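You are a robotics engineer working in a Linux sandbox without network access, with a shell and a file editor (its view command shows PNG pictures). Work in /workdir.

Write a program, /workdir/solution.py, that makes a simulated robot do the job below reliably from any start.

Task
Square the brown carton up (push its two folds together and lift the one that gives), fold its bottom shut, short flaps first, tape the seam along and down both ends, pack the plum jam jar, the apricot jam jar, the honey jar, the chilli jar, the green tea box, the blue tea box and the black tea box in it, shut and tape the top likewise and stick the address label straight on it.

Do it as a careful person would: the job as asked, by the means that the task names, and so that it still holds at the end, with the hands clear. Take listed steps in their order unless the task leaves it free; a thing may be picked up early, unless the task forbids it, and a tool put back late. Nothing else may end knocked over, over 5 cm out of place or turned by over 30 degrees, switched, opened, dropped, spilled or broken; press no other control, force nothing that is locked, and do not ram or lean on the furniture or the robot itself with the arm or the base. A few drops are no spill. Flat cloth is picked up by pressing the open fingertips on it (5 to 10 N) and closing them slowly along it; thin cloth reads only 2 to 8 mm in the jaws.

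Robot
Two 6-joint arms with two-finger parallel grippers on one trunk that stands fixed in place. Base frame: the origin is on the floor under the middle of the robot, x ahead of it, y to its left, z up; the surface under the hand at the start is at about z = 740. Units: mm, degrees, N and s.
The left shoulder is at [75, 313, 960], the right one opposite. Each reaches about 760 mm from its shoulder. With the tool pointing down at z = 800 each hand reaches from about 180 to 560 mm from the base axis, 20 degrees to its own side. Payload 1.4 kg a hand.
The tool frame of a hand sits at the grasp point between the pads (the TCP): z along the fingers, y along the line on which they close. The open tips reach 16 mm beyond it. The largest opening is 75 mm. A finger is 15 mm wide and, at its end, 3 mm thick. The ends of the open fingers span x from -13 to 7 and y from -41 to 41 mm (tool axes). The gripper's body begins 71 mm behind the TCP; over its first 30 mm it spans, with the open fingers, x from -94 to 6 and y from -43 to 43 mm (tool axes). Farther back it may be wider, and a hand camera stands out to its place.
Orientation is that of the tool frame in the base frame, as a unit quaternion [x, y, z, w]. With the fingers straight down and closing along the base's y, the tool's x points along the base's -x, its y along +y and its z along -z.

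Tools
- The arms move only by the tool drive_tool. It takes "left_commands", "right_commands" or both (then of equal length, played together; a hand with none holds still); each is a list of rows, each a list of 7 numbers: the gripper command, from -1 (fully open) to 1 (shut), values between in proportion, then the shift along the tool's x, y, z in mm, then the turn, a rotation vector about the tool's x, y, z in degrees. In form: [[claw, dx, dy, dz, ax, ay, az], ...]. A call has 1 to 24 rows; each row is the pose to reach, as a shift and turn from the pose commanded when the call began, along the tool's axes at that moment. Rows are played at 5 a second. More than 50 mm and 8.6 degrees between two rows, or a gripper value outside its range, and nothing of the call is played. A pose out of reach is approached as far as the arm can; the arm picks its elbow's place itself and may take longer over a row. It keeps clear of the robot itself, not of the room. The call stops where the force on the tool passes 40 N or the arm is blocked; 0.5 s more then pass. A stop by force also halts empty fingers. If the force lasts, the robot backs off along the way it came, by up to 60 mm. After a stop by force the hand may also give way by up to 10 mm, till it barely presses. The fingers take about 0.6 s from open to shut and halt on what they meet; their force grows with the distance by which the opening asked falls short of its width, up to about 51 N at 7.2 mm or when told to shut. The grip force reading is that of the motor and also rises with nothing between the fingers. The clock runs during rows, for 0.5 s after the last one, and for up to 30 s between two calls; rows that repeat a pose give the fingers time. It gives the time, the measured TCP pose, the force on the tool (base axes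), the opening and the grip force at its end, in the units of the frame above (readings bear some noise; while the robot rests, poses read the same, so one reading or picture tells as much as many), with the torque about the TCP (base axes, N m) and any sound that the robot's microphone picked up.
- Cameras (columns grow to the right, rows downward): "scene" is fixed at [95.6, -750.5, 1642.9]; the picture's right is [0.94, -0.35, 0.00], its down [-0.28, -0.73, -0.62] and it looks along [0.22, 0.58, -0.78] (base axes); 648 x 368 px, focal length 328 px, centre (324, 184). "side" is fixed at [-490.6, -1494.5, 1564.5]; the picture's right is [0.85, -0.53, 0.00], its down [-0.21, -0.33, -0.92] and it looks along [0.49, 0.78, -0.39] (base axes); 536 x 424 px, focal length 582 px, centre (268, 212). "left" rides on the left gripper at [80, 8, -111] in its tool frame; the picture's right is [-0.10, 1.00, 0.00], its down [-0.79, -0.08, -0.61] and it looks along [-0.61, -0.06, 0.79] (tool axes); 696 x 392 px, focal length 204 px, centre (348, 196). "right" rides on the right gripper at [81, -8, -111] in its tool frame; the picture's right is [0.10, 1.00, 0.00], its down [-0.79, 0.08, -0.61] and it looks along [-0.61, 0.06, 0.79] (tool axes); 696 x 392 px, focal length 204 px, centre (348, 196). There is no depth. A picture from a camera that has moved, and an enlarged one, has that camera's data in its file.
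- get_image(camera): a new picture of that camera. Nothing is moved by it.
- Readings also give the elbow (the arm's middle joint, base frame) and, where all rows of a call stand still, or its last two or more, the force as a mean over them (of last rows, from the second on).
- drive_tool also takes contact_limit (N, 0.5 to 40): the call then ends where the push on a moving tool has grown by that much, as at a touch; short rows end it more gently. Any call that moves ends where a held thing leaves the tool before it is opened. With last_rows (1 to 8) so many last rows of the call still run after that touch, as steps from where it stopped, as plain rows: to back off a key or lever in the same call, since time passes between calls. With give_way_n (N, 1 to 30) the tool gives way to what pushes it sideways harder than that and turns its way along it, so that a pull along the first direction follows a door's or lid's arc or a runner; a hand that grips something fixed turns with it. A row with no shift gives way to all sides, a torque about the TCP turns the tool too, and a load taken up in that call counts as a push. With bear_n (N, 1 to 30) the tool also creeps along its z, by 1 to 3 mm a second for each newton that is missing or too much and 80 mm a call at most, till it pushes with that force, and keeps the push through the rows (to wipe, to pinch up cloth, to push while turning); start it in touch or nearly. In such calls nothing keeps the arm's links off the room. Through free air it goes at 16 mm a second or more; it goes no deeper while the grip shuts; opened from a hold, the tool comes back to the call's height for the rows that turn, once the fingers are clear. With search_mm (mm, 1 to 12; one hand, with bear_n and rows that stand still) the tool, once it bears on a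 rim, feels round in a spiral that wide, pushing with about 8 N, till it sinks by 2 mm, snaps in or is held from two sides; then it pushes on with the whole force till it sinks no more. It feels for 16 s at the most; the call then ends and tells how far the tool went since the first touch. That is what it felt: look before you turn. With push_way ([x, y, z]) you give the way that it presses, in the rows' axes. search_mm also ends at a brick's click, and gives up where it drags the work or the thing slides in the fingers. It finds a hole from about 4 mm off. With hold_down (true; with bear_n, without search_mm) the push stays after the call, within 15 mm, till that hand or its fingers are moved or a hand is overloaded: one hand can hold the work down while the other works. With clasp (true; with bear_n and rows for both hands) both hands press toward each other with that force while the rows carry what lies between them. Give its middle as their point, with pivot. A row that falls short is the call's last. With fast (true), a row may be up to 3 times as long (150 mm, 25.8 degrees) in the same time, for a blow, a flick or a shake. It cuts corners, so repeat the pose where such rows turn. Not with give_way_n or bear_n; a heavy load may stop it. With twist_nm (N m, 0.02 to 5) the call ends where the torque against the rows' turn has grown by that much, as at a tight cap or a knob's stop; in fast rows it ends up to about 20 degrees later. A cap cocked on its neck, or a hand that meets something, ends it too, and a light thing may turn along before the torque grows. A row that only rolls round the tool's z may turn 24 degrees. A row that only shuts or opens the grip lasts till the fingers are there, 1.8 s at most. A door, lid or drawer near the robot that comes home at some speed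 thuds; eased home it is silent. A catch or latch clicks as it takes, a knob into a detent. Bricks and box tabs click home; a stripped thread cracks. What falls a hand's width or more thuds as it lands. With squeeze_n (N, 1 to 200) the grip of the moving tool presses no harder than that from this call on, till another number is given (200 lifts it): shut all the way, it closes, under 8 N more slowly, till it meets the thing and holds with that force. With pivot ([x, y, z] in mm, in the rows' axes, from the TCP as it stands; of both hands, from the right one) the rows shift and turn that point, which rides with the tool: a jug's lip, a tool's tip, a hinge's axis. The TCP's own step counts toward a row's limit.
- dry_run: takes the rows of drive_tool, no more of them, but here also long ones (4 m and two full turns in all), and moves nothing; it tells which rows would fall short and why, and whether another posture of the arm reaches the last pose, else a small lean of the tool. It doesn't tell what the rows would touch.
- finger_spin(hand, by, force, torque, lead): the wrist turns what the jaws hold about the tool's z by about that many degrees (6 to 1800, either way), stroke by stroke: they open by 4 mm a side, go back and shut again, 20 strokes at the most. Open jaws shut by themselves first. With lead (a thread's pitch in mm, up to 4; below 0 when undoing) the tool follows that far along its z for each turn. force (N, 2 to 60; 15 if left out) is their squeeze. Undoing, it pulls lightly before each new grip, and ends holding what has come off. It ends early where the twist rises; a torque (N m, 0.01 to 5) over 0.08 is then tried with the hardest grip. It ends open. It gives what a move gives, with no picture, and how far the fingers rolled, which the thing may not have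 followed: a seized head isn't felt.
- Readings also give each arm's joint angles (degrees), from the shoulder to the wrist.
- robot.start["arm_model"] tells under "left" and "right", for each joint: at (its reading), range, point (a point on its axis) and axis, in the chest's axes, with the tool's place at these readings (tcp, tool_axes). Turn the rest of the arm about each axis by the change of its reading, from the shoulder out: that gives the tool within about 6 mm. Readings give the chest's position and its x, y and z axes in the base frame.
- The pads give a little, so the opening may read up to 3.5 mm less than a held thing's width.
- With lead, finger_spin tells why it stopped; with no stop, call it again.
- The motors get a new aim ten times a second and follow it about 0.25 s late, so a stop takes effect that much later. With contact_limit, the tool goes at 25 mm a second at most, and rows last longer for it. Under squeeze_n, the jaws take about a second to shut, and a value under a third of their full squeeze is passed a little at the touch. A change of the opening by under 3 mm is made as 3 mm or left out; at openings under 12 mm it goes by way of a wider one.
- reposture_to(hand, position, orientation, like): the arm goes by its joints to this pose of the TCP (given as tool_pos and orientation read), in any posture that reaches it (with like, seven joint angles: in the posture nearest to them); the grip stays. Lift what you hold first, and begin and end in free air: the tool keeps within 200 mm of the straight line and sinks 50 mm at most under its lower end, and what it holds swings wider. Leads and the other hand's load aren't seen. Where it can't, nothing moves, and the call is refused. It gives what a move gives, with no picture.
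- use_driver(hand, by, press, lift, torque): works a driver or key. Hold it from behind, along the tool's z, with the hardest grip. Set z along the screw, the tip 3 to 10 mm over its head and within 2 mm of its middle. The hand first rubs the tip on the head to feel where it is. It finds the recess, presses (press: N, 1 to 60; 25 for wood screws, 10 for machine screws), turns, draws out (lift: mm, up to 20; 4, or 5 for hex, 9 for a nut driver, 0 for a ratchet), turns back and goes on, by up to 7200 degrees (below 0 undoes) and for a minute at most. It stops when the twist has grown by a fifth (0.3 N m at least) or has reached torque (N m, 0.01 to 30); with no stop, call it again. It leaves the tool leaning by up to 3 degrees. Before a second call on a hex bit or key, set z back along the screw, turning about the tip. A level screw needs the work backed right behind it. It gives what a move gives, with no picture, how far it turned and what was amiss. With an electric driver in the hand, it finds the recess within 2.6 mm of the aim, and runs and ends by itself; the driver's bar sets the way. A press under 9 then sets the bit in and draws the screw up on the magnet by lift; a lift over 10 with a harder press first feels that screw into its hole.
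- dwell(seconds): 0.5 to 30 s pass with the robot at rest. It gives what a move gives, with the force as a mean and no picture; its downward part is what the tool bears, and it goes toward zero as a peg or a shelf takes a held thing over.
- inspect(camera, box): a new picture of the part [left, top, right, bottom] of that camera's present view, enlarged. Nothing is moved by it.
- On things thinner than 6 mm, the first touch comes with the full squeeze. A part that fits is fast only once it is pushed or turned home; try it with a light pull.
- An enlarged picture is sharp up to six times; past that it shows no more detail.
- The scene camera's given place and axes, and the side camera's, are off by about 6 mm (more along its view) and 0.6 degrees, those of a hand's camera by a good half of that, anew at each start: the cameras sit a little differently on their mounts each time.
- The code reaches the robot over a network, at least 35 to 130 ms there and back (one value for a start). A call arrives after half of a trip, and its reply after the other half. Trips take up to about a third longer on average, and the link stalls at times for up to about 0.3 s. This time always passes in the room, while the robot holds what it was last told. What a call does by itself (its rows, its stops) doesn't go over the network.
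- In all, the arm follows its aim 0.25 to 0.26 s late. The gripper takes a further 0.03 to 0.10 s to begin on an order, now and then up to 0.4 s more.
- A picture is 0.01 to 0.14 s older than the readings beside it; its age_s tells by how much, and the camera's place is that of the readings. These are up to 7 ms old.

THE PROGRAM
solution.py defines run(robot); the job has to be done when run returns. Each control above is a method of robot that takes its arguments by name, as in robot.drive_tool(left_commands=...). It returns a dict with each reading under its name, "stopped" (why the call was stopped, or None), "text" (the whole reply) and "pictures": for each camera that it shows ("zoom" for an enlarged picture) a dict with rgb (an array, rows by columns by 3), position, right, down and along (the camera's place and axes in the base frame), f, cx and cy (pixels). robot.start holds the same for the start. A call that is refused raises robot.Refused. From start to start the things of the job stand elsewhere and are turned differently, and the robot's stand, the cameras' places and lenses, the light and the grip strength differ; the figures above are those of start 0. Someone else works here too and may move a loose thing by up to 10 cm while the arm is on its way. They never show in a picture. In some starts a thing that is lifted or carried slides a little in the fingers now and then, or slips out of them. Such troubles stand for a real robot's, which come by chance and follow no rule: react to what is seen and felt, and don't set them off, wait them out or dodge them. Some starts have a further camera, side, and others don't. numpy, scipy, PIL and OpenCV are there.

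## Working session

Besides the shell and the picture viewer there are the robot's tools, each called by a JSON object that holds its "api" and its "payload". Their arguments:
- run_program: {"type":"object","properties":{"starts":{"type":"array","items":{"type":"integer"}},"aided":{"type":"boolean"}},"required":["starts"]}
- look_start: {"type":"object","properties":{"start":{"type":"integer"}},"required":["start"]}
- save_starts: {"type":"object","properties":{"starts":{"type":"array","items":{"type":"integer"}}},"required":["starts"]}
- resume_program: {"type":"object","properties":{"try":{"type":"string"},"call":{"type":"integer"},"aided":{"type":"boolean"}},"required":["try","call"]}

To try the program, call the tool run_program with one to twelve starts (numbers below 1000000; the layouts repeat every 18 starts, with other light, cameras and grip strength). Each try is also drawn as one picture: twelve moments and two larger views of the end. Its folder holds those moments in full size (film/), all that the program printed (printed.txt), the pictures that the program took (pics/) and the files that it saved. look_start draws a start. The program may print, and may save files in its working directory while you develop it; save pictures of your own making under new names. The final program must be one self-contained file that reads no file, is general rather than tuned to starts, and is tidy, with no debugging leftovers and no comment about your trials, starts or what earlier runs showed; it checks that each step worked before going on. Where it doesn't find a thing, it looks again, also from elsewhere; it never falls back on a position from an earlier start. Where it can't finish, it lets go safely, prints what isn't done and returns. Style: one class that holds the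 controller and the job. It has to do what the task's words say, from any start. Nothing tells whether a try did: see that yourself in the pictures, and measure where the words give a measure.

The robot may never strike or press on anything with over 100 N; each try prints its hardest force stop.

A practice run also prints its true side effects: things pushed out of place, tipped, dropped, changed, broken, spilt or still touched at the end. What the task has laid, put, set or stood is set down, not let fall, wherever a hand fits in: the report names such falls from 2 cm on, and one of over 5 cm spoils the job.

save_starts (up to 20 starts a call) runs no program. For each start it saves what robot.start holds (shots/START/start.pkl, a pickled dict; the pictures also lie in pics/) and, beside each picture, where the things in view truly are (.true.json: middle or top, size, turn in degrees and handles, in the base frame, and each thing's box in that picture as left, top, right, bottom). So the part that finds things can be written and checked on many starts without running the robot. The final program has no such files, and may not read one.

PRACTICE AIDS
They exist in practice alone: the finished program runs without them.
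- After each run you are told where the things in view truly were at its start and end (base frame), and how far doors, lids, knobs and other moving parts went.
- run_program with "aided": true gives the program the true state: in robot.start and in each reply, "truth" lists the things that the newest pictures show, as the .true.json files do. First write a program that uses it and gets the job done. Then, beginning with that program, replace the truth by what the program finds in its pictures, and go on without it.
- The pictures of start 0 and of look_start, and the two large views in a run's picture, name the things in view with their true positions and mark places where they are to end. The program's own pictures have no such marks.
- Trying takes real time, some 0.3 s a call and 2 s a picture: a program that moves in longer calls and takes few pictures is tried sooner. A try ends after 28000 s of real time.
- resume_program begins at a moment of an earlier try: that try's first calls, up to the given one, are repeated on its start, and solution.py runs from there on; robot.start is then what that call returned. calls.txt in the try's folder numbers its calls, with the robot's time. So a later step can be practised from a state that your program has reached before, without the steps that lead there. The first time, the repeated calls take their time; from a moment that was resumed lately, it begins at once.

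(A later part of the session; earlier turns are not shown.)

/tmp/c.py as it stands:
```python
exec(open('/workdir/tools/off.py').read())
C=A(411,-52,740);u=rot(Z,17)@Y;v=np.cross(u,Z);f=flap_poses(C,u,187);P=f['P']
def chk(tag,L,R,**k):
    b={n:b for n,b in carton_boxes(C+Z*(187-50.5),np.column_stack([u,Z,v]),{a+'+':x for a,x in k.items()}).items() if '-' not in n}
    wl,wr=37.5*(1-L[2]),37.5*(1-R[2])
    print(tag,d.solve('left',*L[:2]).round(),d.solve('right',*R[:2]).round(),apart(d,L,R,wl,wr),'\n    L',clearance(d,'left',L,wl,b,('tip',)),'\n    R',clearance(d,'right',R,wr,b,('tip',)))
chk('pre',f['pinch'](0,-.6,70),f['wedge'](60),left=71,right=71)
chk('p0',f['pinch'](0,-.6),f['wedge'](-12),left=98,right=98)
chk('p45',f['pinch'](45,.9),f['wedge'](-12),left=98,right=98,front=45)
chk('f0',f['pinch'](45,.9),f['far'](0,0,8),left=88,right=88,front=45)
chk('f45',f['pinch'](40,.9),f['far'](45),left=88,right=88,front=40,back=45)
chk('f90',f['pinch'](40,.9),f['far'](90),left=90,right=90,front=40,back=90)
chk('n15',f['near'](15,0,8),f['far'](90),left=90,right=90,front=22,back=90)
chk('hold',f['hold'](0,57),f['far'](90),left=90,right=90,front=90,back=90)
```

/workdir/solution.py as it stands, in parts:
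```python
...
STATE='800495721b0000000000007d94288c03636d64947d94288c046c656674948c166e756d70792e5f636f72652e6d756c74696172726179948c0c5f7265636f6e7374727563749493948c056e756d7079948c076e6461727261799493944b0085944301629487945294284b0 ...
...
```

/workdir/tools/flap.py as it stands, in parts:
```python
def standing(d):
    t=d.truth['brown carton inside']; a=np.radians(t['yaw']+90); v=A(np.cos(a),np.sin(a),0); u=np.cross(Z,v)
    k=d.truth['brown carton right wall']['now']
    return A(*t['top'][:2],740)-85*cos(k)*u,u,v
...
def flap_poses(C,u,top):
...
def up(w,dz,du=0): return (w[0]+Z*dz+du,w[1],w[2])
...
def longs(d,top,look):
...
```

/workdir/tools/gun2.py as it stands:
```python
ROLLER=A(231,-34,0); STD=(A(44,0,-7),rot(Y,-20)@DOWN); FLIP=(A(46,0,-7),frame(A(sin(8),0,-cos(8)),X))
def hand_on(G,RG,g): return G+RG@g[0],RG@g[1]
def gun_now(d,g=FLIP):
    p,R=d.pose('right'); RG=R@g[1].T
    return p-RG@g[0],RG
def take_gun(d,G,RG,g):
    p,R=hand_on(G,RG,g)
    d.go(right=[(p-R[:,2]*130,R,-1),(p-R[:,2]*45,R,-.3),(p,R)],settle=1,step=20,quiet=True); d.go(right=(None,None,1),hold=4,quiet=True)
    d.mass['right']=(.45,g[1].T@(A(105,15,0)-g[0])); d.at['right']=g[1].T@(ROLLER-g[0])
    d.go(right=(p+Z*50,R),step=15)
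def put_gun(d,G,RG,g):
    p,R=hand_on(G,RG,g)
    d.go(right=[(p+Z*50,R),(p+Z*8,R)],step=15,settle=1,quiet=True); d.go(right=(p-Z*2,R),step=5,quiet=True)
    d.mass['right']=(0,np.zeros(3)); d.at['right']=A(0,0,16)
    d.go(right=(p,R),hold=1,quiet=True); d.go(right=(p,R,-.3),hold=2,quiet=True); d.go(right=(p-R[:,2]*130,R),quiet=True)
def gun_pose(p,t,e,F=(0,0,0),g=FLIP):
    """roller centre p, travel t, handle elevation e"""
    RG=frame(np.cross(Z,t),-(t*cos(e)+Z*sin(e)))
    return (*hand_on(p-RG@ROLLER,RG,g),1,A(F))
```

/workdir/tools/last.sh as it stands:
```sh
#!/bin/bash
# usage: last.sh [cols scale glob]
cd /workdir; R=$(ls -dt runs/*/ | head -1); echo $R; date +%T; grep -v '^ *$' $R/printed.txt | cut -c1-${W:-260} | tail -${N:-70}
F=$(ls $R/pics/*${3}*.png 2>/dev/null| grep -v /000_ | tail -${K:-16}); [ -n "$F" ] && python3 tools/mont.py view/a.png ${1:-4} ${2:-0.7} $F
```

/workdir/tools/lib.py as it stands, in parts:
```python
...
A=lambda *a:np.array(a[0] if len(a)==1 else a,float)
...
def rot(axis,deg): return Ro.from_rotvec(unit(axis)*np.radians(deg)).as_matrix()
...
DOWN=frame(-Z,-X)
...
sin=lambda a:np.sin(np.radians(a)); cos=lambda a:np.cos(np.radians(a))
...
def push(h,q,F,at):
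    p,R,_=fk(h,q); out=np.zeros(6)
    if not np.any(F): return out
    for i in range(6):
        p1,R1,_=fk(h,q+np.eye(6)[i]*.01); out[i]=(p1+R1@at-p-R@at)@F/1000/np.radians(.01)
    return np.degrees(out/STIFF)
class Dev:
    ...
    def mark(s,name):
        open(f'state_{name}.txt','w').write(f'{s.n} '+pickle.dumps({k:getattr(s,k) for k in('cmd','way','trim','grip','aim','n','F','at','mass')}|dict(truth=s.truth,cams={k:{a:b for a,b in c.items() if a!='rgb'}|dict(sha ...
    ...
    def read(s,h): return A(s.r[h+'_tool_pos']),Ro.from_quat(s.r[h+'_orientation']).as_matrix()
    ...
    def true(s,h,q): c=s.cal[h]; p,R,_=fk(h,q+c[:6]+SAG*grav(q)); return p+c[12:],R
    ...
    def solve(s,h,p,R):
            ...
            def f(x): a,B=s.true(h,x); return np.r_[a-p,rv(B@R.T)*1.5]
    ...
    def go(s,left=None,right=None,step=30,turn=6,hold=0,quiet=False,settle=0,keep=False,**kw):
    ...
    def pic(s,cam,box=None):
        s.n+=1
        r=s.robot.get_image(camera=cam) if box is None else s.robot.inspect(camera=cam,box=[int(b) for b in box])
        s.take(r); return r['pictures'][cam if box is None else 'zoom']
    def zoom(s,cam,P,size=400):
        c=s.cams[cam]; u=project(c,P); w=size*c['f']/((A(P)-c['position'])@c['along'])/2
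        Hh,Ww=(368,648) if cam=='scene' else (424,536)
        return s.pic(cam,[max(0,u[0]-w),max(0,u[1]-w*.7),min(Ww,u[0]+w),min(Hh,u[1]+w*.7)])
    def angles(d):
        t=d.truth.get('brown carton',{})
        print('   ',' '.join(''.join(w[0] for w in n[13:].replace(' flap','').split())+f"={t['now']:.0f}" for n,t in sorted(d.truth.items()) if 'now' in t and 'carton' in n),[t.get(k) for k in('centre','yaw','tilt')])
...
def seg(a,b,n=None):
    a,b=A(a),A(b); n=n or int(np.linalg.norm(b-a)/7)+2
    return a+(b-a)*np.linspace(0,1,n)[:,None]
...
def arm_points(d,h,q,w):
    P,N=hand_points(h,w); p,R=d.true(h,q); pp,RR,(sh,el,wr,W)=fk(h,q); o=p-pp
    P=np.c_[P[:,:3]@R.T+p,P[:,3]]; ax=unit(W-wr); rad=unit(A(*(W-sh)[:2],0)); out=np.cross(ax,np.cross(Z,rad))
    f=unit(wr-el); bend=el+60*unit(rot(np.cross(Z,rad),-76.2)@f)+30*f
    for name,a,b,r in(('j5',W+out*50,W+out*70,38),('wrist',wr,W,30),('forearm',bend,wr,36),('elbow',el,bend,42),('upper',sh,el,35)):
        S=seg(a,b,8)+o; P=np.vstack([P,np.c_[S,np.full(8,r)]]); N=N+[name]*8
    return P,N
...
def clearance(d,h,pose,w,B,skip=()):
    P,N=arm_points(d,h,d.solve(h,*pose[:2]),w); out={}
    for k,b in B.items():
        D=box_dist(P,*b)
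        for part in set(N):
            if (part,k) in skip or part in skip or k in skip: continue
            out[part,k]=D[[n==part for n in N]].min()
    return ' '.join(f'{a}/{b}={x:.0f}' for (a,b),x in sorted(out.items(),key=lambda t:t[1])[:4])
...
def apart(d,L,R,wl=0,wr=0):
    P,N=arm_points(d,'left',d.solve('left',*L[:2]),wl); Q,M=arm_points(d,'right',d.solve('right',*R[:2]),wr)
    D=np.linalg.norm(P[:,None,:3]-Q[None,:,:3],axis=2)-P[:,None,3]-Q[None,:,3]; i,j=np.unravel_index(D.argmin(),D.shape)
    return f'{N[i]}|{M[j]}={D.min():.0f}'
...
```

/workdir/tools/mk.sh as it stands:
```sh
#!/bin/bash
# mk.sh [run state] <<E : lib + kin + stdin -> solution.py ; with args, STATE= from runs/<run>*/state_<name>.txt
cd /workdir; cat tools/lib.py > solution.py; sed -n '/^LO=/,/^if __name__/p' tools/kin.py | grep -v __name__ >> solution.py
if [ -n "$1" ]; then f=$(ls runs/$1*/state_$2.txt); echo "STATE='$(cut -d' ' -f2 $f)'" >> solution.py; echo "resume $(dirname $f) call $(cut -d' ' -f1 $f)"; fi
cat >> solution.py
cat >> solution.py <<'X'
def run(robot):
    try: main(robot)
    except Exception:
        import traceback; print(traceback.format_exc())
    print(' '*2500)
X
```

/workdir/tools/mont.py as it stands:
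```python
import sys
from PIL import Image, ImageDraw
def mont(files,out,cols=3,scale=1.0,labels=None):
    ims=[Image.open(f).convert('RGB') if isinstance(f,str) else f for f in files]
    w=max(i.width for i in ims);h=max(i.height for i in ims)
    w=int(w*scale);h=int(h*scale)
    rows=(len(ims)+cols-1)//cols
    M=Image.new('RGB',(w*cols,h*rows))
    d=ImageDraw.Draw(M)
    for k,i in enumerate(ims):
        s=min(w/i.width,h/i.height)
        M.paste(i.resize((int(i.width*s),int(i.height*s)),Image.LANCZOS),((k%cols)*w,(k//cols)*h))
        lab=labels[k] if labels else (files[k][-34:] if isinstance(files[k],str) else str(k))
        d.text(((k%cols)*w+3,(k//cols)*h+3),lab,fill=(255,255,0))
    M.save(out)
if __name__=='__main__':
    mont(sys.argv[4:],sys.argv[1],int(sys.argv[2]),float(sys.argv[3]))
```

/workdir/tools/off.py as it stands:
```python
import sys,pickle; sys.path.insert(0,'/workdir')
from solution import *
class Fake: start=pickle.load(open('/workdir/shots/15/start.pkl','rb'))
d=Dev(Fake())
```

```bash
cd /workdir; K=6 tools/last.sh 3 0.8
```

```text
runs/039_start15/
11:17:32
!! out of reach right [ 431.9 -133.8 1020.3] [10. 30. 65. 86. 68. 83.] [-0.  0. -1.  1. -3. -2.]
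[62] go t=147 r p=[421.7 -58.1 932.7] e=[-1.5 -8.5 -5.9] r=[-2.2  0.5 -0.4] F=[ 0.6 -0.8  3.2] w=74.9 q=[35 31 75 57 98 13] 
wedge    bb=-1 bt=1 bw=92 fb=-1 ft=-0 lb=112 lt=1 lw=88 rb=96 rt=0 rw=88 [[329.0, -75.0, 876.0], -73.0, 90]
[64] go t=149 l p=[372.1  89.1 993. ] e=[2.2 0.4 0.9] r=[-0.3 -0.6  0.2] F=[-1.2 -0.9 -1.4] w=49.5 q=[ 20  -9 123  17  47 -31] 
[64] go t=149 r p=[420.7 -58.1 926.4] e=[ -2.5  -8.6 -12.3] r=[-2.6  1.  -0.4] F=[ 0.2 -0.7  3.7] w=74.9 q=[35 32 75 57 98 13] 
wedged    bb=-1 bt=1 bw=92 fb=-1 ft=0 lb=80 lt=1 lw=88 rb=100 rt=0 rw=88 [[328.0, -75.0, 876.0], -73.0, 90]
[69] go t=157 l p=[342.8  31.7 971.7] e=[ 0.2 -2.2 -2.8] r=[ 0.2 -2.4 -0.8] F=[-2.9 -0.3  3. ] w=2.7 q=[ 21   2 136 -26  29  21] 
front    bb=-1 bt=3 bw=88 fb=39 ft=-1 lb=84 lt=1 lw=92 rb=104 rt=0 rw=92 [[333.0, -78.0, 878.0], -74.0, 90]
[75] go t=165 r p=[ 393.7 -110.2  961.6] e=[-1.9 -0.3 -3. ] r=[-0.3  0.6  0.5] F=[-0.4  0.7  4.1] w=74.9 q=[30 18 88 56 95  8] 
taken    bb=-1 bt=2 bw=92 fb=69 ft=-0 lb=89 lt=1 lw=88 rb=88 rt=0 rw=88 [[339.0, -68.0, 877.0], -73.0, 90]
[79] go t=170 r p=[ 400.9 -103.8  943.6] e=[ 2.4  5.2 -2.5] r=[0.7 0.  0.7] F=[-0.3  2.5 14. ] w=74.5 q=[30 19 90 52 94  8] 
near    bb=-1 bt=2 bw=92 fb=90 ft=0 lb=90 lt=1 lw=88 rb=90 rt=0 rw=88 [[338.0, -67.0, 876.0], -73.0, 90]
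[85] go t=179 l p=[426.4  58.6 975.9] e=[3.1 0.  1.3] r=[-0.2  0.1  1.5] F=[ 4.4 -3.1  3.8] w=2.7 q=[ 26  -3 145 -42  57 -48] 
back    bb=42 bt=1 bw=92 fb=90 ft=1 lb=90 lt=1 lw=88 rb=90 rt=0 rw=88 [[335.0, -70.0, 876.0], -72.0, 90]
rest    bb=42 bt=1 bw=91 fb=90 ft=0 lb=90 lt=1 lw=89 rb=90 rt=0 rw=89 [[336.0, -69.0, 876.0], -72.0, 90]
[95] go t=205 l p=[388.   18.6 934.7] e=[ -4.4   1.9 -10. ] r=[ 0.9  1.5 -0.2] F=[ 0.7  0.1 18.2] w=44.9 q=[ 34   9 113  15  62 -25] 
far    bb=90 bt=1 bw=91 fb=90 ft=1 lb=90 lt=1 lw=89 rb=90 rt=0 rw=89 [[336.0, -69.0, 876.0], -72.0, 90]
held    bb=90 bt=1 bw=91 fb=90 ft=1 lb=90 lt=1 lw=89 rb=90 rt=0 rw=89 [[336.0, -69.0, 876.0], -72.0, 90]
[104] go t=222 r p=[ 329.3 -436.3  813.1] e=[1.4 0.9 1.1] r=[ 0.3 -0.2 -0.3] F=[-0.4 -0.3 -4.1] w=21.8 q=[-39  19 125  37  82  87] 
[107] go t=230 r p=[ 494.7 -262.  1075.4] e=[-1.8  0.  -5.3] r=[ 0.3  1.4 -0.6] F=[-2.7  0.  -5.1] w=21.8 q=[ -2 -10 128 -17  71  -4] 
gun    bb=90 bt=1 bw=91 fb=90 ft=1 lb=90 lt=1 lw=89 rb=90 rt=0 rw=89 [[336.0, -69.0, 876.0], -72.0, 90]
```

View /workdir/view/a.png

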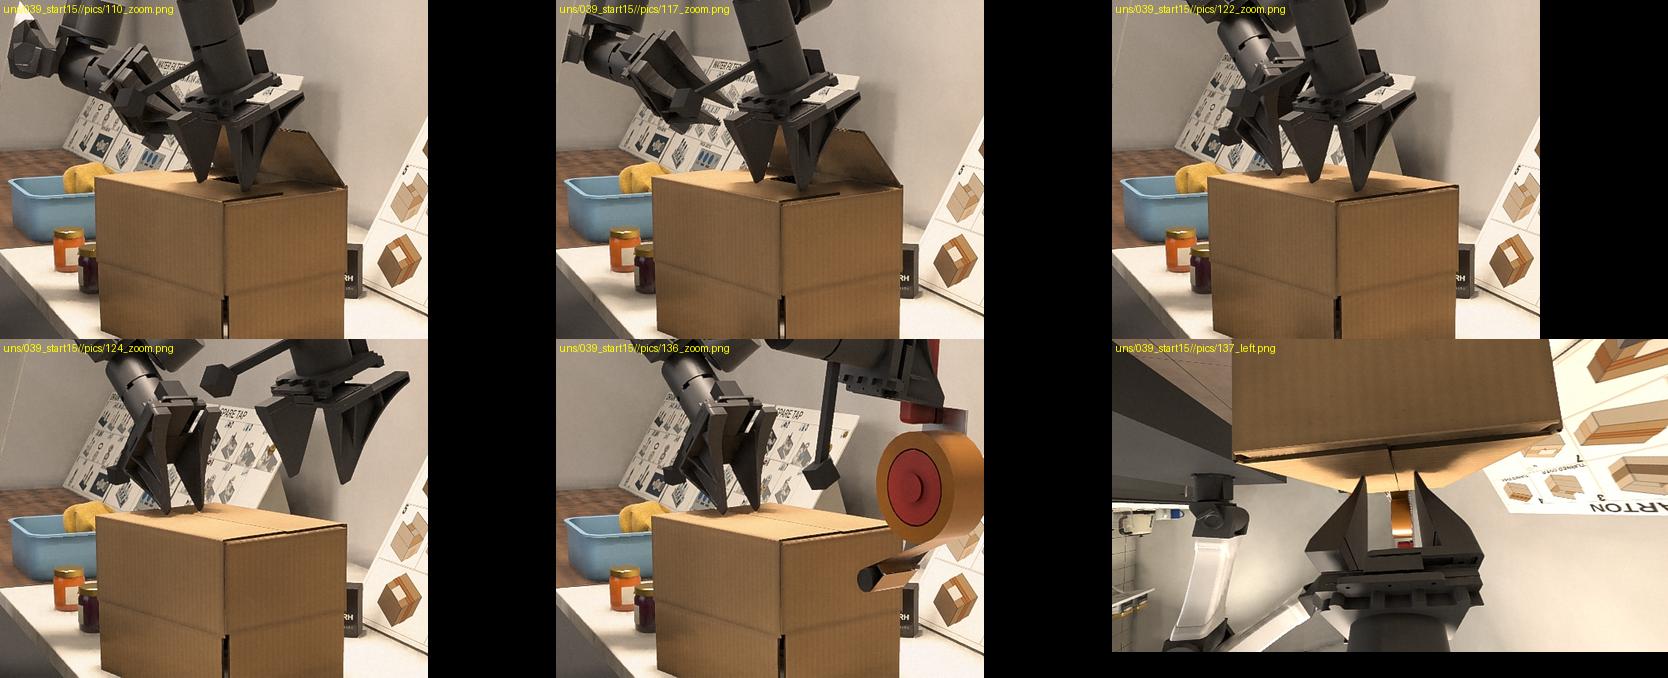

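```bash
cd /workdir
cat > /tmp/m.py <<'E'
def main(robot):
    d=Dev(robot,state=STATE)
    C,u,v=standing(d); f=flap_poses(C,u,187); P=f['P']
    def look(tag=''): d.zoom('side',P(-60,0,-10),330); print(tag,P(0,0,0)*0+[(x-P(0,0,0))@k for x in[gun_now(d)[0]+gun_now(d)[1]@ROLLER] for k in(u,v,Z)],end=''); d.angles()
    G=lambda a,z,e,F=(0,0,0):gun_pose(P(a,0,z),u,e,F)
    d.go(right=G(-150,-55,94),settle=2); look('before')
    d.go(right=[G(-132,-55,94),G(-132,-55,94,6*u)],step=8,hold=3); look('wall')
    d.go(right=G(-132,-5,94,6*u),step=8,hold=1); look('up')
    d.go(right=[G(-120-12*cos(a),12*sin(a)+2*(a>0),94-a/4,6*u*cos(a)-9*Z*sin(a)) for a in(0,30,60,90)],step=6,hold=1); look('corner')
    d.go(right=G(-50,14,70,-9*Z),step=8,hold=1); look('top'); d.pic('right'); d.zoom('scene',P(-60,0,-10),330); d.mark('half')
    print(d.r['text'][-600:]); print(list(d.truth))
E
cat tools/flap.py tools/gun2.py /tmp/m.py | tools/mk.sh 039 gun
```

```text
resume runs/039_start15 call 109
```

{"api": "resume_program", "payload": {"try": "runs/039_start15", "call": 109, "aided": true}}

```text
start 15: the program ran to its end; ended at 245 s after 14 calls; force stops 0; side effects: parcel back bottom is still touched; parcel front bottom is still touched; parcel gun is still touched; picture: runs/040_start15/film.png
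truly, at the start (base frame, mm): brown carton middle [463.0, 70.0, 742.0], turned -90.0 degrees; plum jam jar middle [343.0, 237.0, 771.0], turned -158.0 degrees; brown carton inside top [418.0, 70.0, 828.0], turned -90.0 degrees; apricot jam jar middle [340.0, 377.0, 771.0], turned 73.0 degrees; honey jar middle [478.0, 342.0, 771.0], turned -95.0 degrees; chilli jar middle [429.0, 412.0, 771.0], turned 163.0 degrees; green tea box middle [541.0, 331.0, 774.0], turned 80.0 degrees; blue tea box middle [631.0, 294.0, 774.0], turned 121.0 degrees; black tea box middle [644.0, 83.0, 774.0], turned -38.0 degrees; address label middle [513.0, -455.0, 815.0], turned -90.0 degrees; brown carton back bottom flap middle [369.0, -100.0, 752.0], turned to 0.0 degrees (shut 90.0, open 0.0); brown carton front bottom flap middle [369.0, 70.0, 742.0], turned to 0.0 degrees (shut 90.0, open 0.0); brown carton right bottom flap middle [373.0, -135.0, 745.0], turned to -0.0 degrees (shut 90.0, open 0.0); brown carton left bottom flap middle [373.0, 105.0, 749.0], turned to 0.0 degrees (shut 90.0, open 0.0); brown carton back wall middle [463.0, -100.0, 752.0], turned to 178.0 degrees (shut 90.0, open 0.0); brown carton right wall middle [463.0, -135.0, 745.0], turned to 2.0 degrees (shut 90.0, open 0.0)
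truly, at the end (base frame, mm): brown carton middle [326.0, -50.0, 876.0], turned -75.0 degrees; plum jam jar middle [343.0, 237.0, 771.0], turned -158.0 degrees; brown carton inside top [410.0, -27.0, 921.0], turned -75.0 degrees; apricot jam jar middle [340.0, 377.0, 771.0], turned 73.0 degrees; chilli jar middle [429.0, 412.0, 771.0], turned 163.0 degrees; blue tea box middle [631.0, 294.0, 774.0], turned 121.0 degrees; black tea box middle [644.0, 83.0, 774.0], turned -38.0 degrees; address label middle [513.0, -455.0, 815.0], turned -90.0 degrees; brown carton left bottom flap middle [388.0, 47.0, 923.0], turned to 90.0 degrees (shut 90.0, open 0.0); brown carton front bottom flap middle [368.0, -38.0, 927.0], turned to 90.3 degrees (shut 90.0, open 0.0); brown carton back bottom flap middle [453.0, -19.0, 927.0], turned to 90.3 degrees (shut 90.0, open 0.0); red tape gun middle [423.0, -146.0, 1031.0], turned -98.0 degrees; brown carton left wall middle [378.0, 89.0, 876.0], turned to 88.6 degrees (shut 90.0, open 0.0); brown carton back wall middle [494.0, -7.0, 876.0], turned to 91.4 degrees (shut 90.0, open 0.0); brown carton right bottom flap middle [432.0, -104.0, 923.0], turned to 90.0 degrees (shut 90.0, open 0.0); brown carton right wall middle [443.0, -146.0, 876.0], turned to 88.6 degrees (shut 90.0, open 0.0)
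truly, parts that move: brown carton back bottom flap turns from 90 (shut) to 0 (open) degrees: 0 at the start, -1.4 to 90.3 on the way, 90.3 at the end; brown carton front bottom flap turns from 90 (shut) to 0 (open) degrees: 0 at the start, -1.4 to 90.3 on the way, 90.3 at the end; brown carton right bottom flap turns from 90 (shut) to 0 (open) degrees: -0 at the start, -0 to 103.7 on the way, 90 at the end; brown carton left bottom flap turns from 90 (shut) to 0 (open) degrees: 0 at the start, 0 to 111.5 on the way, 90 at the end; brown carton back wall turns from 90 (shut) to 0 (open) degrees: 178 at the start, 87.8 to 178 on the way, 91.4 at the end; brown carton right wall turns from 90 (shut) to 0 (open) degrees: 2 at the start, 2 to 92.2 on the way, 88.6 at the end; brown carton left wall turns from 90 (shut) to 0 (open) degrees: 87.7 at the start, 87.7 to 92.2 on the way, 88.6 at the end; brown carton right top flap turns from 90 (shut) to 0 (open) degrees: 0 at the start, 0 to 0 on the way, 0 at the end
```

```bash
cd /workdir; K=7 tools/last.sh 3 0.8
```

```text
runs/040_start15/
11:22:07
[112] go t=233 r p=[ 485.8 -227.9 1055.6] e=[-0.3  2.1  1.4] r=[ 0.1 -0.2  0.6] F=[ 2.5  0.3 -3.7] w=21.8 q=[  4 -10 134 -25  75  -2] 
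before [-147.9    0.6  -53.5]    bb=90 bt=1 bw=91 fb=90 ft=1 lb=90 lt=1 lw=89 rb=90 rt=0 rw=89 [[336.0, -69.0, 876.0], -72.0, 90]
[114] go t=235 r p=[ 482.2 -211.5 1057.7] e=[1.6 1.4 3.6] r=[ 0.7 -0.2  0.1] F=[ 4.9 -5.9 -2.7] w=21.8 q=[  8 -11 134 -25  79   0] 
wall [-129.3    3.1  -51. ]    bb=90 bt=1 bw=91 fb=90 ft=1 lb=90 lt=1 lw=89 rb=90 rt=0 rw=89 [[336.0, -69.0, 876.0], -72.0, 90]
  ## 116 heard: rip
[116] go t=238 r p=[ 480.8 -211.9 1100.9] e=[ 0.2  0.9 -3.3] r=[ 0.5  0.6 -0.4] F=[ 2.9 -5.4 -6.5] w=21.8 q=[  8 -13 126 -13  80   0] 
up [-129.1   -0.5   -7.7]    bb=90 bt=1 bw=91 fb=90 ft=1 lb=90 lt=1 lw=89 rb=90 rt=0 rw=89 [[336.0, -69.0, 876.0], -72.0, 90]
  ## 118 heard: rip, snap
[118] go t=242 r p=[ 444.9 -144.2 1064.2] e=[ -9.3 -12.4 -63.1] r=[-5.5 10.5 -2. ] F=[ 0.6 -2.7 -4. ] w=21.8 q=[ 30 -12 124  -1 107 -19] 
corner [-134.4  -51.3  -42.6]    bb=90 bt=1 bw=91 fb=90 ft=1 lb=90 lt=1 lw=89 rb=90 rt=0 rw=89 [[335.0, -69.0, 876.0], -72.0, 90]
[120] go t=244 r p=[ 427.9 -102.  1058.5] e=[ -3.2 -41.4 -67.9] r=[-13.6   9.3  -6.2] F=[-1.2 -8.6 -4. ] w=21.8 q=[ 43  -6 120   0 125 -22] 
top [-116.6  -61.7  -39. ]    bb=90 bt=1 bw=91 fb=90 ft=1 lb=90 lt=1 lw=89 rb=90 rt=0 rw=89 [[326.0, -50.0, 876.0], -75.0, 90]
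grip_force: 0.0
left_joint angles: [33.9, 8.7, 0.0, 112.8, 14.9, 61.8, -25.0]
left_elbow: [110.0, 267.1, 1220.9]
right_tool_pos: [432.5, -102.2, 1058.4]
right_orientation: [-0.294, 0.763, -0.153, 0.555]
right_wrist_force: [-1.2, -8.6, -4.0]
right_moment: [-0.6, -0.1, 0.04]
right_gripper_width: 21.8
right_grip_force: 55.2
right_joint angles: [42.8, -6.0, 0.0, 119.9, 0.4, 124.7, -22.1]
right_elbow: [54.0, -305.2, 1223.0]
right joints allow a turn about the tool's z of: [130.0, -100.0]
chest position: [0.0, -0.2, 960.0]
chest axes: [[1.0, 0.0, 0.0002], [0.0, 1.0, 0.0002], [-0.0002, -0.0002, 1.0]]
['brown carton', 'plum jam jar', 'brown carton inside', 'apricot jam jar', 'honey jar', 'chilli jar', 'green tea box', 'blue tea box', 'black tea box', 'address label', 'brown carton back bottom flap', 'brown carton front bottom flap', 'brown carton right bott
```

View /workdir/view/a.png

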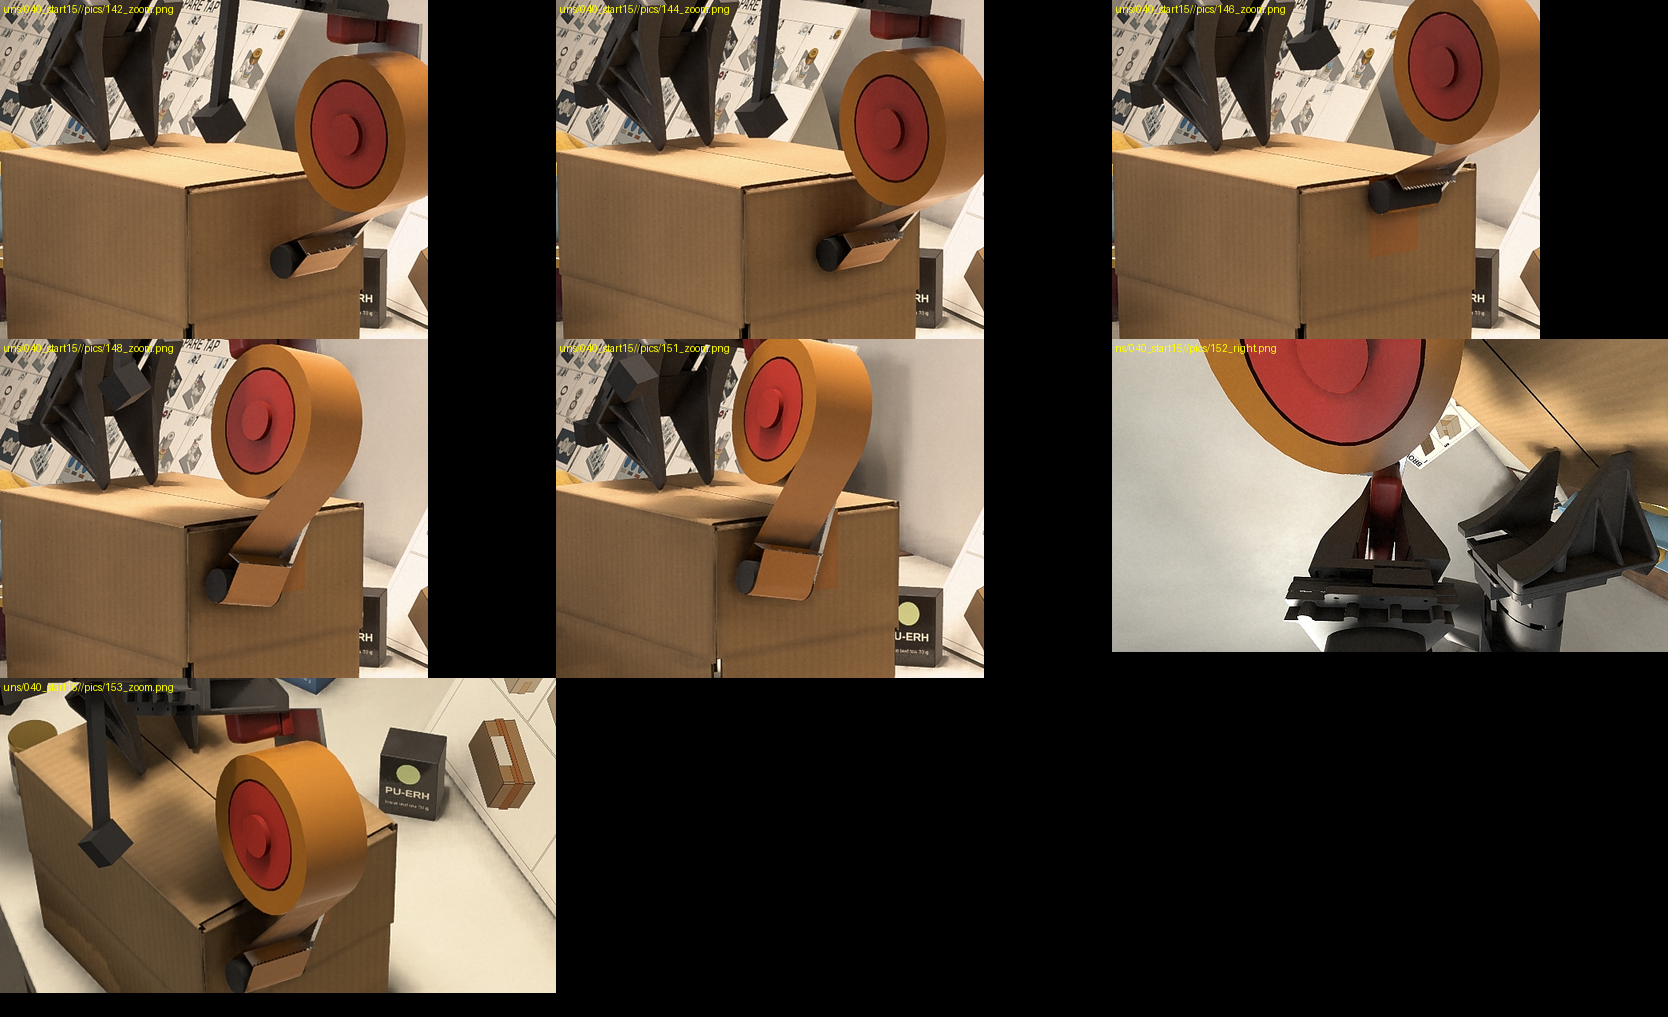

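```bash
cd /workdir
cat > /tmp/c3.py <<'E'
exec(open('/tmp/c.py').read().split("chk('pre'")[0].replace("A(411,-52,740)","A(418,-43,740)").replace("rot(Z,17)","rot(Z,18)"))
AWAY=(A(250,520,1030),DOWN,1)
def gpts(R):
    RG=R[1]@FLIP[1].T; G=R[0]-RG@FLIP[0]
    Q=np.vstack([np.c_[seg((-65,0,0),(65,0,0),8),np.full(8,15)],[[126+30*cos(a),28+30*sin(a),0,27] for a in range(0,360,30)],[[231,-34,z,12] for z in(-15,0,15)]])
    return np.c_[Q[:,:3]@RG.T+G,Q[:,3]]
def gl(L,R):
    Pp,N=arm_points(d,'left',d.solve('left',*L[:2]),45); Q=gpts(R)
    D=np.linalg.norm(Pp[:,None,:3]-Q[None,:,:3],axis=2)-Pp[:,None,3]-Q[None,:,3]; i,j=np.unravel_index(D.argmin(),D.shape); return f'{N[i]}|gun{j}={D.min():.0f}'
b={'box':(C+Z*93.5,np.column_stack([u,v,Z]),A(120,87,93.5))}
for a,z,e,L in((-132,-55,94,0),(-105,13,88,0),(-60,13,85,0),(-20,13,85,0),(10,13,85,0),(10,13,70,0),(60,13,60,1),(118,13,40,1),(132,-10,36,1),(132,-55,36,1),(132,-55,60,1),(132,-55,20,1),(170,-70,60,1)):
    R=gun_pose(P(a,0,z),u,e); L=AWAY if L else f['far'](90)
    q=d.solve('right',*R[:2]); Cm=np.array([d.true('right',q+push('right',q,F,FLIP[1].T@(ROLLER-FLIP[0]))) for F in(u,v,Z)],dtype=object)
    at=FLIP[1].T@(ROLLER-FLIP[0]); p0,R0=d.true('right',q)
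    print(a,z,e,q.round(),apart(d,L,R,45,22),gl(L,R),clearance(d,'right',R,22,b)[:32],np.array([[(p+Rr@at-p0-R0@at)@k for k in(u,v,Z)] for p,Rr in Cm]).round(1)[np.triu_indices(3)])
E
python3 /tmp/c3.py
```

```text
Traceback (most recent call last):
  File "/tmp/c3.py", line 13, in <module>
    q=d.solve('right',*R[:2]); Cm=np.array([d.true('right',q+push('right',q,F,FLIP[1].T@(ROLLER-FLIP[0]))) for F in(u,v,Z)],dtype=object)
                                  ~~~~~~~~^^^^^^^^^^^^^^^^^^^^^^^^^^^^^^^^^^^^^^^^^^^^^^^^^^^^^^^^^^^^^^^^^^^^^^^^^^^^^^^^^^^^^^^^^^^^^^^
ValueError: could not broadcast input array from shape (3,3) into shape (3,)
```

```bash
cd /workdir; sed -i 's/Cm=np.array(\(\[d.true.*Z)\]\),dtype=object)/Cm=\1/' /tmp/c3.py; python3 /tmp/c3.py
```

```text
-132 -55 94 [  8. -11. 135. -25.  80.  -1.] finger|body=191 tip|gun22=187 camera/box=80 stalk/box=92 tip/b [10.8 -2.2  0.1  7.6  7.6  8.9]
-105 13 88 [ 19. -15. 122.  -8.  92.  -5.] finger|body=163 tip|gun22=149 camera/box=126 stalk/box=138 tip [10.8 -0.5  0.9  7.3  7.3  9.5]
-60 13 85 [ 31. -14. 120.  -7. 104.  -7.] finger|body=117 tip|gun22=104 camera/box=126 stalk/box=138 tip [11.2  0.8  2.   7.   7.1  9.4]
-20 13 85 [ 39. -11. 118.  -8. 112.  -6.] body|body=89 tip|gun22=64 camera/box=126 stalk/box=138 tip [11.7  1.4  2.8  6.6  6.7  9.2]
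10 13 85 [ 44.  -9. 116.  -8. 117.  -5.] body|body=70 tip|gun22=35 camera/box=126 stalk/box=138 tip [12.2  1.6  3.4  6.2  6.4  9. ]
10 13 70 [ 54.  -1. 110.  -9. 129. -18.] j5|finger=34 finger|gun17=17 camera/box=130 stalk/box=142 tip [12.9  3.1  2.   5.   4.3  6.8]
60 13 60 [ 65.  12.  98.  -9. 141. -25.] elbow|j5=209 elbow|gun0=272 camera/box=128 stalk/box=140 fin [13.2  3.2  0.6  3.9  2.3  5.5]
118 13 40 [ 75.  37.  72.  -8. 153. -44.] elbow|j5=77 elbow|gun0=173 camera/box=128 stalk/box=139 tip [10.7  2.7 -2.2  3.9 -0.1  5.7]
132 -10 36 [ 77.  44.  69. -11. 155. -48.] upper|j5=56 upper|gun0=165 camera/box=117 stalk/box=129 tip [10.   2.6 -2.4  4.2 -0.3  6. ]
132 -55 36 [ 77.  47.  74. -20. 155. -48.] upper|j5=55 finger|gun0=167 camera/box=90 stalk/box=102 tip/ [10.2  2.7 -2.1  4.3 -0.1  6. ]
132 -55 60 [ 71.  27.  93. -17. 147. -23.] elbow|j5=138 elbow|gun0=224 camera/box=72 stalk/box=85 tip/b [14.2  2.8  0.8  3.7  2.   5.3]
132 -55 20 [ 79.  61.  63. -26. 159. -67.] upper|j5=22 finger|gun0=139 camera/box=104 stalk/box=117 tip [ 7.1  2.5 -2.   5.6 -0.5  7.2]
170 -70 60 [ 74.  35.  85. -15. 150. -22.] upper|j5=100 upper|gun0=199 camera/box=84 stalk/box=96 tip/b [14.5  2.4  0.8  3.6  1.8  5.4]
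```

```bash
cd /workdir; cat > /tmp/m.py <<'E'
def main(robot):
    d=Dev(robot,state=STATE)
    C,u,v=standing(d); f=flap_poses(C,u,187); P=f['P']
    def at(): G,RG=gun_now(d); return (G+RG@ROLLER-P(0,0,0))@np.column_stack([u,v,Z])
    def look(tag='',a=-40): d.zoom('side',P(a,0,-10),380); print(tag,at(),end=''); d.angles()
    G=lambda a,z,e,F=(0,0,0):gun_pose(P(a,0,z),u,e,F)
    d.go(right=G(-150,-55,94),settle=2,quiet=True)
    d.go(right=[G(-130,-55,94),G(-130,-55,94,4*u)],step=8,hold=2,quiet=True)
    for z in range(-10,40,5):
        d.go(right=G(-130,z,94,3*u),step=8,hold=1,quiet=True); print(z,at())
        if at()[0]>-120: break
    look('over')
    a=at()[0]
    d.go(right=[G(a,14,92,2*u),G(a+3,14,90,2.4*u-5*Z)],step=6,hold=1,quiet=True); look('down')
    d.go(right=[G(-60,14,86,2.4*u-7*Z),G(-15,14,84,2.4*u-10*Z)],step=8,hold=1); look('top'); d.zoom('scene',P(-60,0,-10),330); d.mark('half')
    d.go(left=[f['far'](90),f['far'](90,0,30),up(f['far'](90,0,60),0,u*150),(A(250,520,1030),DOWN),(A(200,700,1000),DOWN)],quiet=True); look('left off')
    d.go(right=[G(60,14,62,2.4*u-9*Z),G(105,14,45,2.4*u-4*Z)],step=8,turn=3,hold=1); look('end',30)
    for a in range(115,170,5):
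        d.go(right=G(a,14,42,2.4*u-3*Z),step=8,hold=1,quiet=True); print(a,at())
        if at()[2]<0: break
    d.go(right=[G(130,-20,40,-2*u-2.4*Z),G(130,-55,40,-2.5*u-2.4*Z)],step=8,hold=1); look('wall',30); d.mark('wall')
    d.go(right=G(130,-55,62,-2.5*u-2.4*Z),turn=3,hold=1); look('cut',30)
    d.go(right=G(175,-70,62),step=8,hold=1); look('off',30); d.zoom('scene',P(0,0,-10),400)
E
cat tools/flap.py tools/gun2.py /tmp/m.py | tools/mk.sh 039 gun
```

```text
resume runs/039_start15 call 109
```

{"api": "resume_program", "payload": {"try": "runs/039_start15", "call": 109, "aided": true}}

```text
start 15: the program ran to its end; ended at 272 s after 29 calls; force stops 0; side effects: parcel gun is still touched; picture: runs/041_start15/film.png
truly, at the start (base frame, mm): brown carton middle [463.0, 70.0, 742.0], turned -90.0 degrees; plum jam jar middle [343.0, 237.0, 771.0], turned -158.0 degrees; brown carton inside top [418.0, 70.0, 828.0], turned -90.0 degrees; apricot jam jar middle [340.0, 377.0, 771.0], turned 73.0 degrees; honey jar middle [478.0, 342.0, 771.0], turned -95.0 degrees; chilli jar middle [429.0, 412.0, 771.0], turned 163.0 degrees; green tea box middle [541.0, 331.0, 774.0], turned 80.0 degrees; blue tea box middle [631.0, 294.0, 774.0], turned 121.0 degrees; black tea box middle [644.0, 83.0, 774.0], turned -38.0 degrees; address label middle [513.0, -455.0, 815.0], turned -90.0 degrees; brown carton back bottom flap middle [369.0, -100.0, 752.0], turned to 0.0 degrees (shut 90.0, open 0.0); brown carton front bottom flap middle [369.0, 70.0, 742.0], turned to 0.0 degrees (shut 90.0, open 0.0); brown carton right bottom flap middle [373.0, -135.0, 745.0], turned to -0.0 degrees (shut 90.0, open 0.0); brown carton left bottom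 flap middle [373.0, 105.0, 749.0], turned to 0.0 degrees (shut 90.0, open 0.0); brown carton back wall middle [463.0, -100.0, 752.0], turned to 178.0 degrees (shut 90.0, open 0.0); brown carton right wall middle [463.0, -135.0, 745.0], turned to 2.0 degrees (shut 90.0, open 0.0)
truly, at the end (base frame, mm): brown carton middle [348.0, -116.0, 876.0], turned -72.0 degrees; plum jam jar middle [343.0, 237.0, 771.0], turned -158.0 degrees; brown carton inside top [430.0, -89.0, 921.0], turned -72.0 degrees; apricot jam jar middle [340.0, 377.0, 771.0], turned 73.0 degrees; honey jar middle [478.0, 342.0, 771.0], turned -95.0 degrees; chilli jar middle [429.0, 412.0, 771.0], turned 163.0 degrees; green tea box middle [541.0, 331.0, 774.0], turned 80.0 degrees; blue tea box middle [631.0, 294.0, 774.0], turned 121.0 degrees; black tea box middle [644.0, 83.0, 774.0], turned -38.0 degrees; address label middle [513.0, -455.0, 815.0], turned -90.0 degrees; red tape gun middle [358.0, 138.0, 1005.0], turned -70.0 degrees; brown carton left wall middle [393.0, 25.0, 876.0], turned to 88.6 degrees (shut 90.0, open 0.0); brown carton left bottom flap middle [406.0, -16.0, 923.0], turned to 89.9 degrees (shut 90.0, open 0.0); brown carton front bottom flap middle [389.0, -102.0, 927.0], turned to 90.2 degrees (shut 90.0, open 0.0); brown carton back bottom flap middle [473.0, -79.0, 927.0], turned to 90.1 degrees (shut 90.0, open 0.0); brown carton back wall middle [514.0, -65.0, 876.0], turned to 91.4 degrees (shut 90.0, open 0.0)
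truly, parts that move: brown carton back bottom flap turns from 90 (shut) to 0 (open) degrees: 0 at the start, 0 to 90.3 on the way, 90.1 at the end; brown carton front bottom flap turns from 90 (shut) to 0 (open) degrees: 0 at the start, 0 to 90.3 on the way, 90.2 at the end; brown carton right bottom flap turns from 90 (shut) to 0 (open) degrees: -0 at the start, -0 to 90 on the way, 90 at the end; brown carton left bottom flap turns from 90 (shut) to 0 (open) degrees: 0 at the start, 0 to 90 on the way, 89.9 at the end; brown carton back wall turns from 90 (shut) to 0 (open) degrees: 178 at the start, 91.4 to 178 on the way, 91.4 at the end; brown carton right wall turns from 90 (shut) to 0 (open) degrees: 2 at the start, 2 to 2 on the way, 2 at the end; brown carton left wall turns from 90 (shut) to 0 (open) degrees: 88.6 at the start, 88.6 to 88.6 on the way, 88.6 at the end
```

```bash
cd /workdir; K=12 tools/last.sh 4 0.75 zoom
```

```text
runs/041_start15/
11:26:15
-10 [-130.6    2.7  -12.1]
-5 [-130.8    1.4   -7.9]
0 [-130.5    0.2   -2.8]
5 [-123.2    3.2   12.4]
10 [-102.6   -0.4   16.9]
over [-102.6   -0.4   16.9]    bb=90 bt=1 bw=91 fb=90 ft=1 lb=90 lt=1 lw=89 rb=90 rt=0 rw=89 [[336.0, -69.0, 876.0], -72.0, 90]
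  ## 120 heard: rip
down [-78.2  -2.2  15.1]    bb=90 bt=1 bw=91 fb=90 ft=1 lb=90 lt=1 lw=89 rb=90 rt=0 rw=89 [[336.0, -69.0, 876.0], -72.0, 90]
  ## 122 heard: rip, rip, rip
[122] go t=247 r p=[ 432.2  -60.3 1126.9] e=[-2.2 10.6 -1.6] r=[2.8 1.  1.7] F=[-0.4 -1.2  3.6] w=21.8 q=[ 40 -10 117  -8 111  -4] 
top [ 5.2  0.4 13.4]    bb=90 bt=1 bw=91 fb=90 ft=1 lb=90 lt=1 lw=89 rb=90 rt=0 rw=89 [[336.0, -69.0, 876.0], -72.0, 90]
!! out of reach left [ 207.1  674.3 1004.3] [-64.  33.  55.  86.  91. -61.] [-0. -0. -1.  3. -1. -0.]
left off [ 5.5  0.5 13.5]    bb=90 bt=1 bw=91 fb=90 ft=1 lb=90 lt=1 lw=89 rb=90 rt=0 rw=89 [[336.0, -69.0, 876.0], -72.0, 90]
  ## 128 heard: rip, rip, rip
[129] go t=263 r p=[ 351.3  176.7 1081.6] e=[ -8.5  18.1 -14.2] r=[5.2 2.  3.2] F=[-0.5 -3.8 -5.2] w=21.8 q=[ 74  31  81 -10 148 -33] 
end [140.1   2.3  -9.9]    bb=90 bt=1 bw=91 fb=90 ft=1 lb=90 lt=1 lw=89 rb=90 rt=0 rw=89 [[336.0, -71.0, 876.0], -72.0, 90]
115 [148.3   4.2  -2.9]
[132] go t=268 r p=[ 351.3  186.7 1011.8] e=[ 3.2 -8.1 -5.2] r=[-2.2  0.5 -1.6] F=[-0.1  0.3 -2.7] w=21.8 q=[ 76  43  79 -17 155 -43] 
wall [116.8  -5.8 -55.8]    bb=90 bt=1 bw=91 fb=90 ft=1 lb=90 lt=1 lw=89 rb=90 rt=0 rw=89 [[341.0, -92.0, 876.0], -71.0, 90]
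[134] go t=270 r p=[ 371.8  123.6 1032.6] e=[  4.2 -11.3 -18.8] r=[-5.6  0.8 -1.8] F=[ 0.4  3.4 -4. ] w=21.8 q=[ 70  26  96 -15 147 -23] 
cut [102.6  -9.2 -67.5]    bb=90 bt=1 bw=91 fb=90 ft=1 lb=90 lt=1 lw=89 rb=90 rt=0 rw=89 [[348.0, -116.0, 876.0], -72.0, 90]
  ## 136 heard: snap
[136] go t=272 r p=[ 351.4  176.1 1038.9] e=[-2.3 -1.6  2.5] r=[-0.3  0.  -0.2] F=[-0.8 -4.4 -4.7] w=21.8 q=[ 74  33  86 -14 149 -20] 
off [173.3  -3.3 -67.1]    bb=90 bt=1 bw=91 fb=90 ft=1 lb=90 lt=1 lw=89 rb=90 rt=0 rw=89 [[348.0, -116.0, 876.0], -72.0, 90]
```

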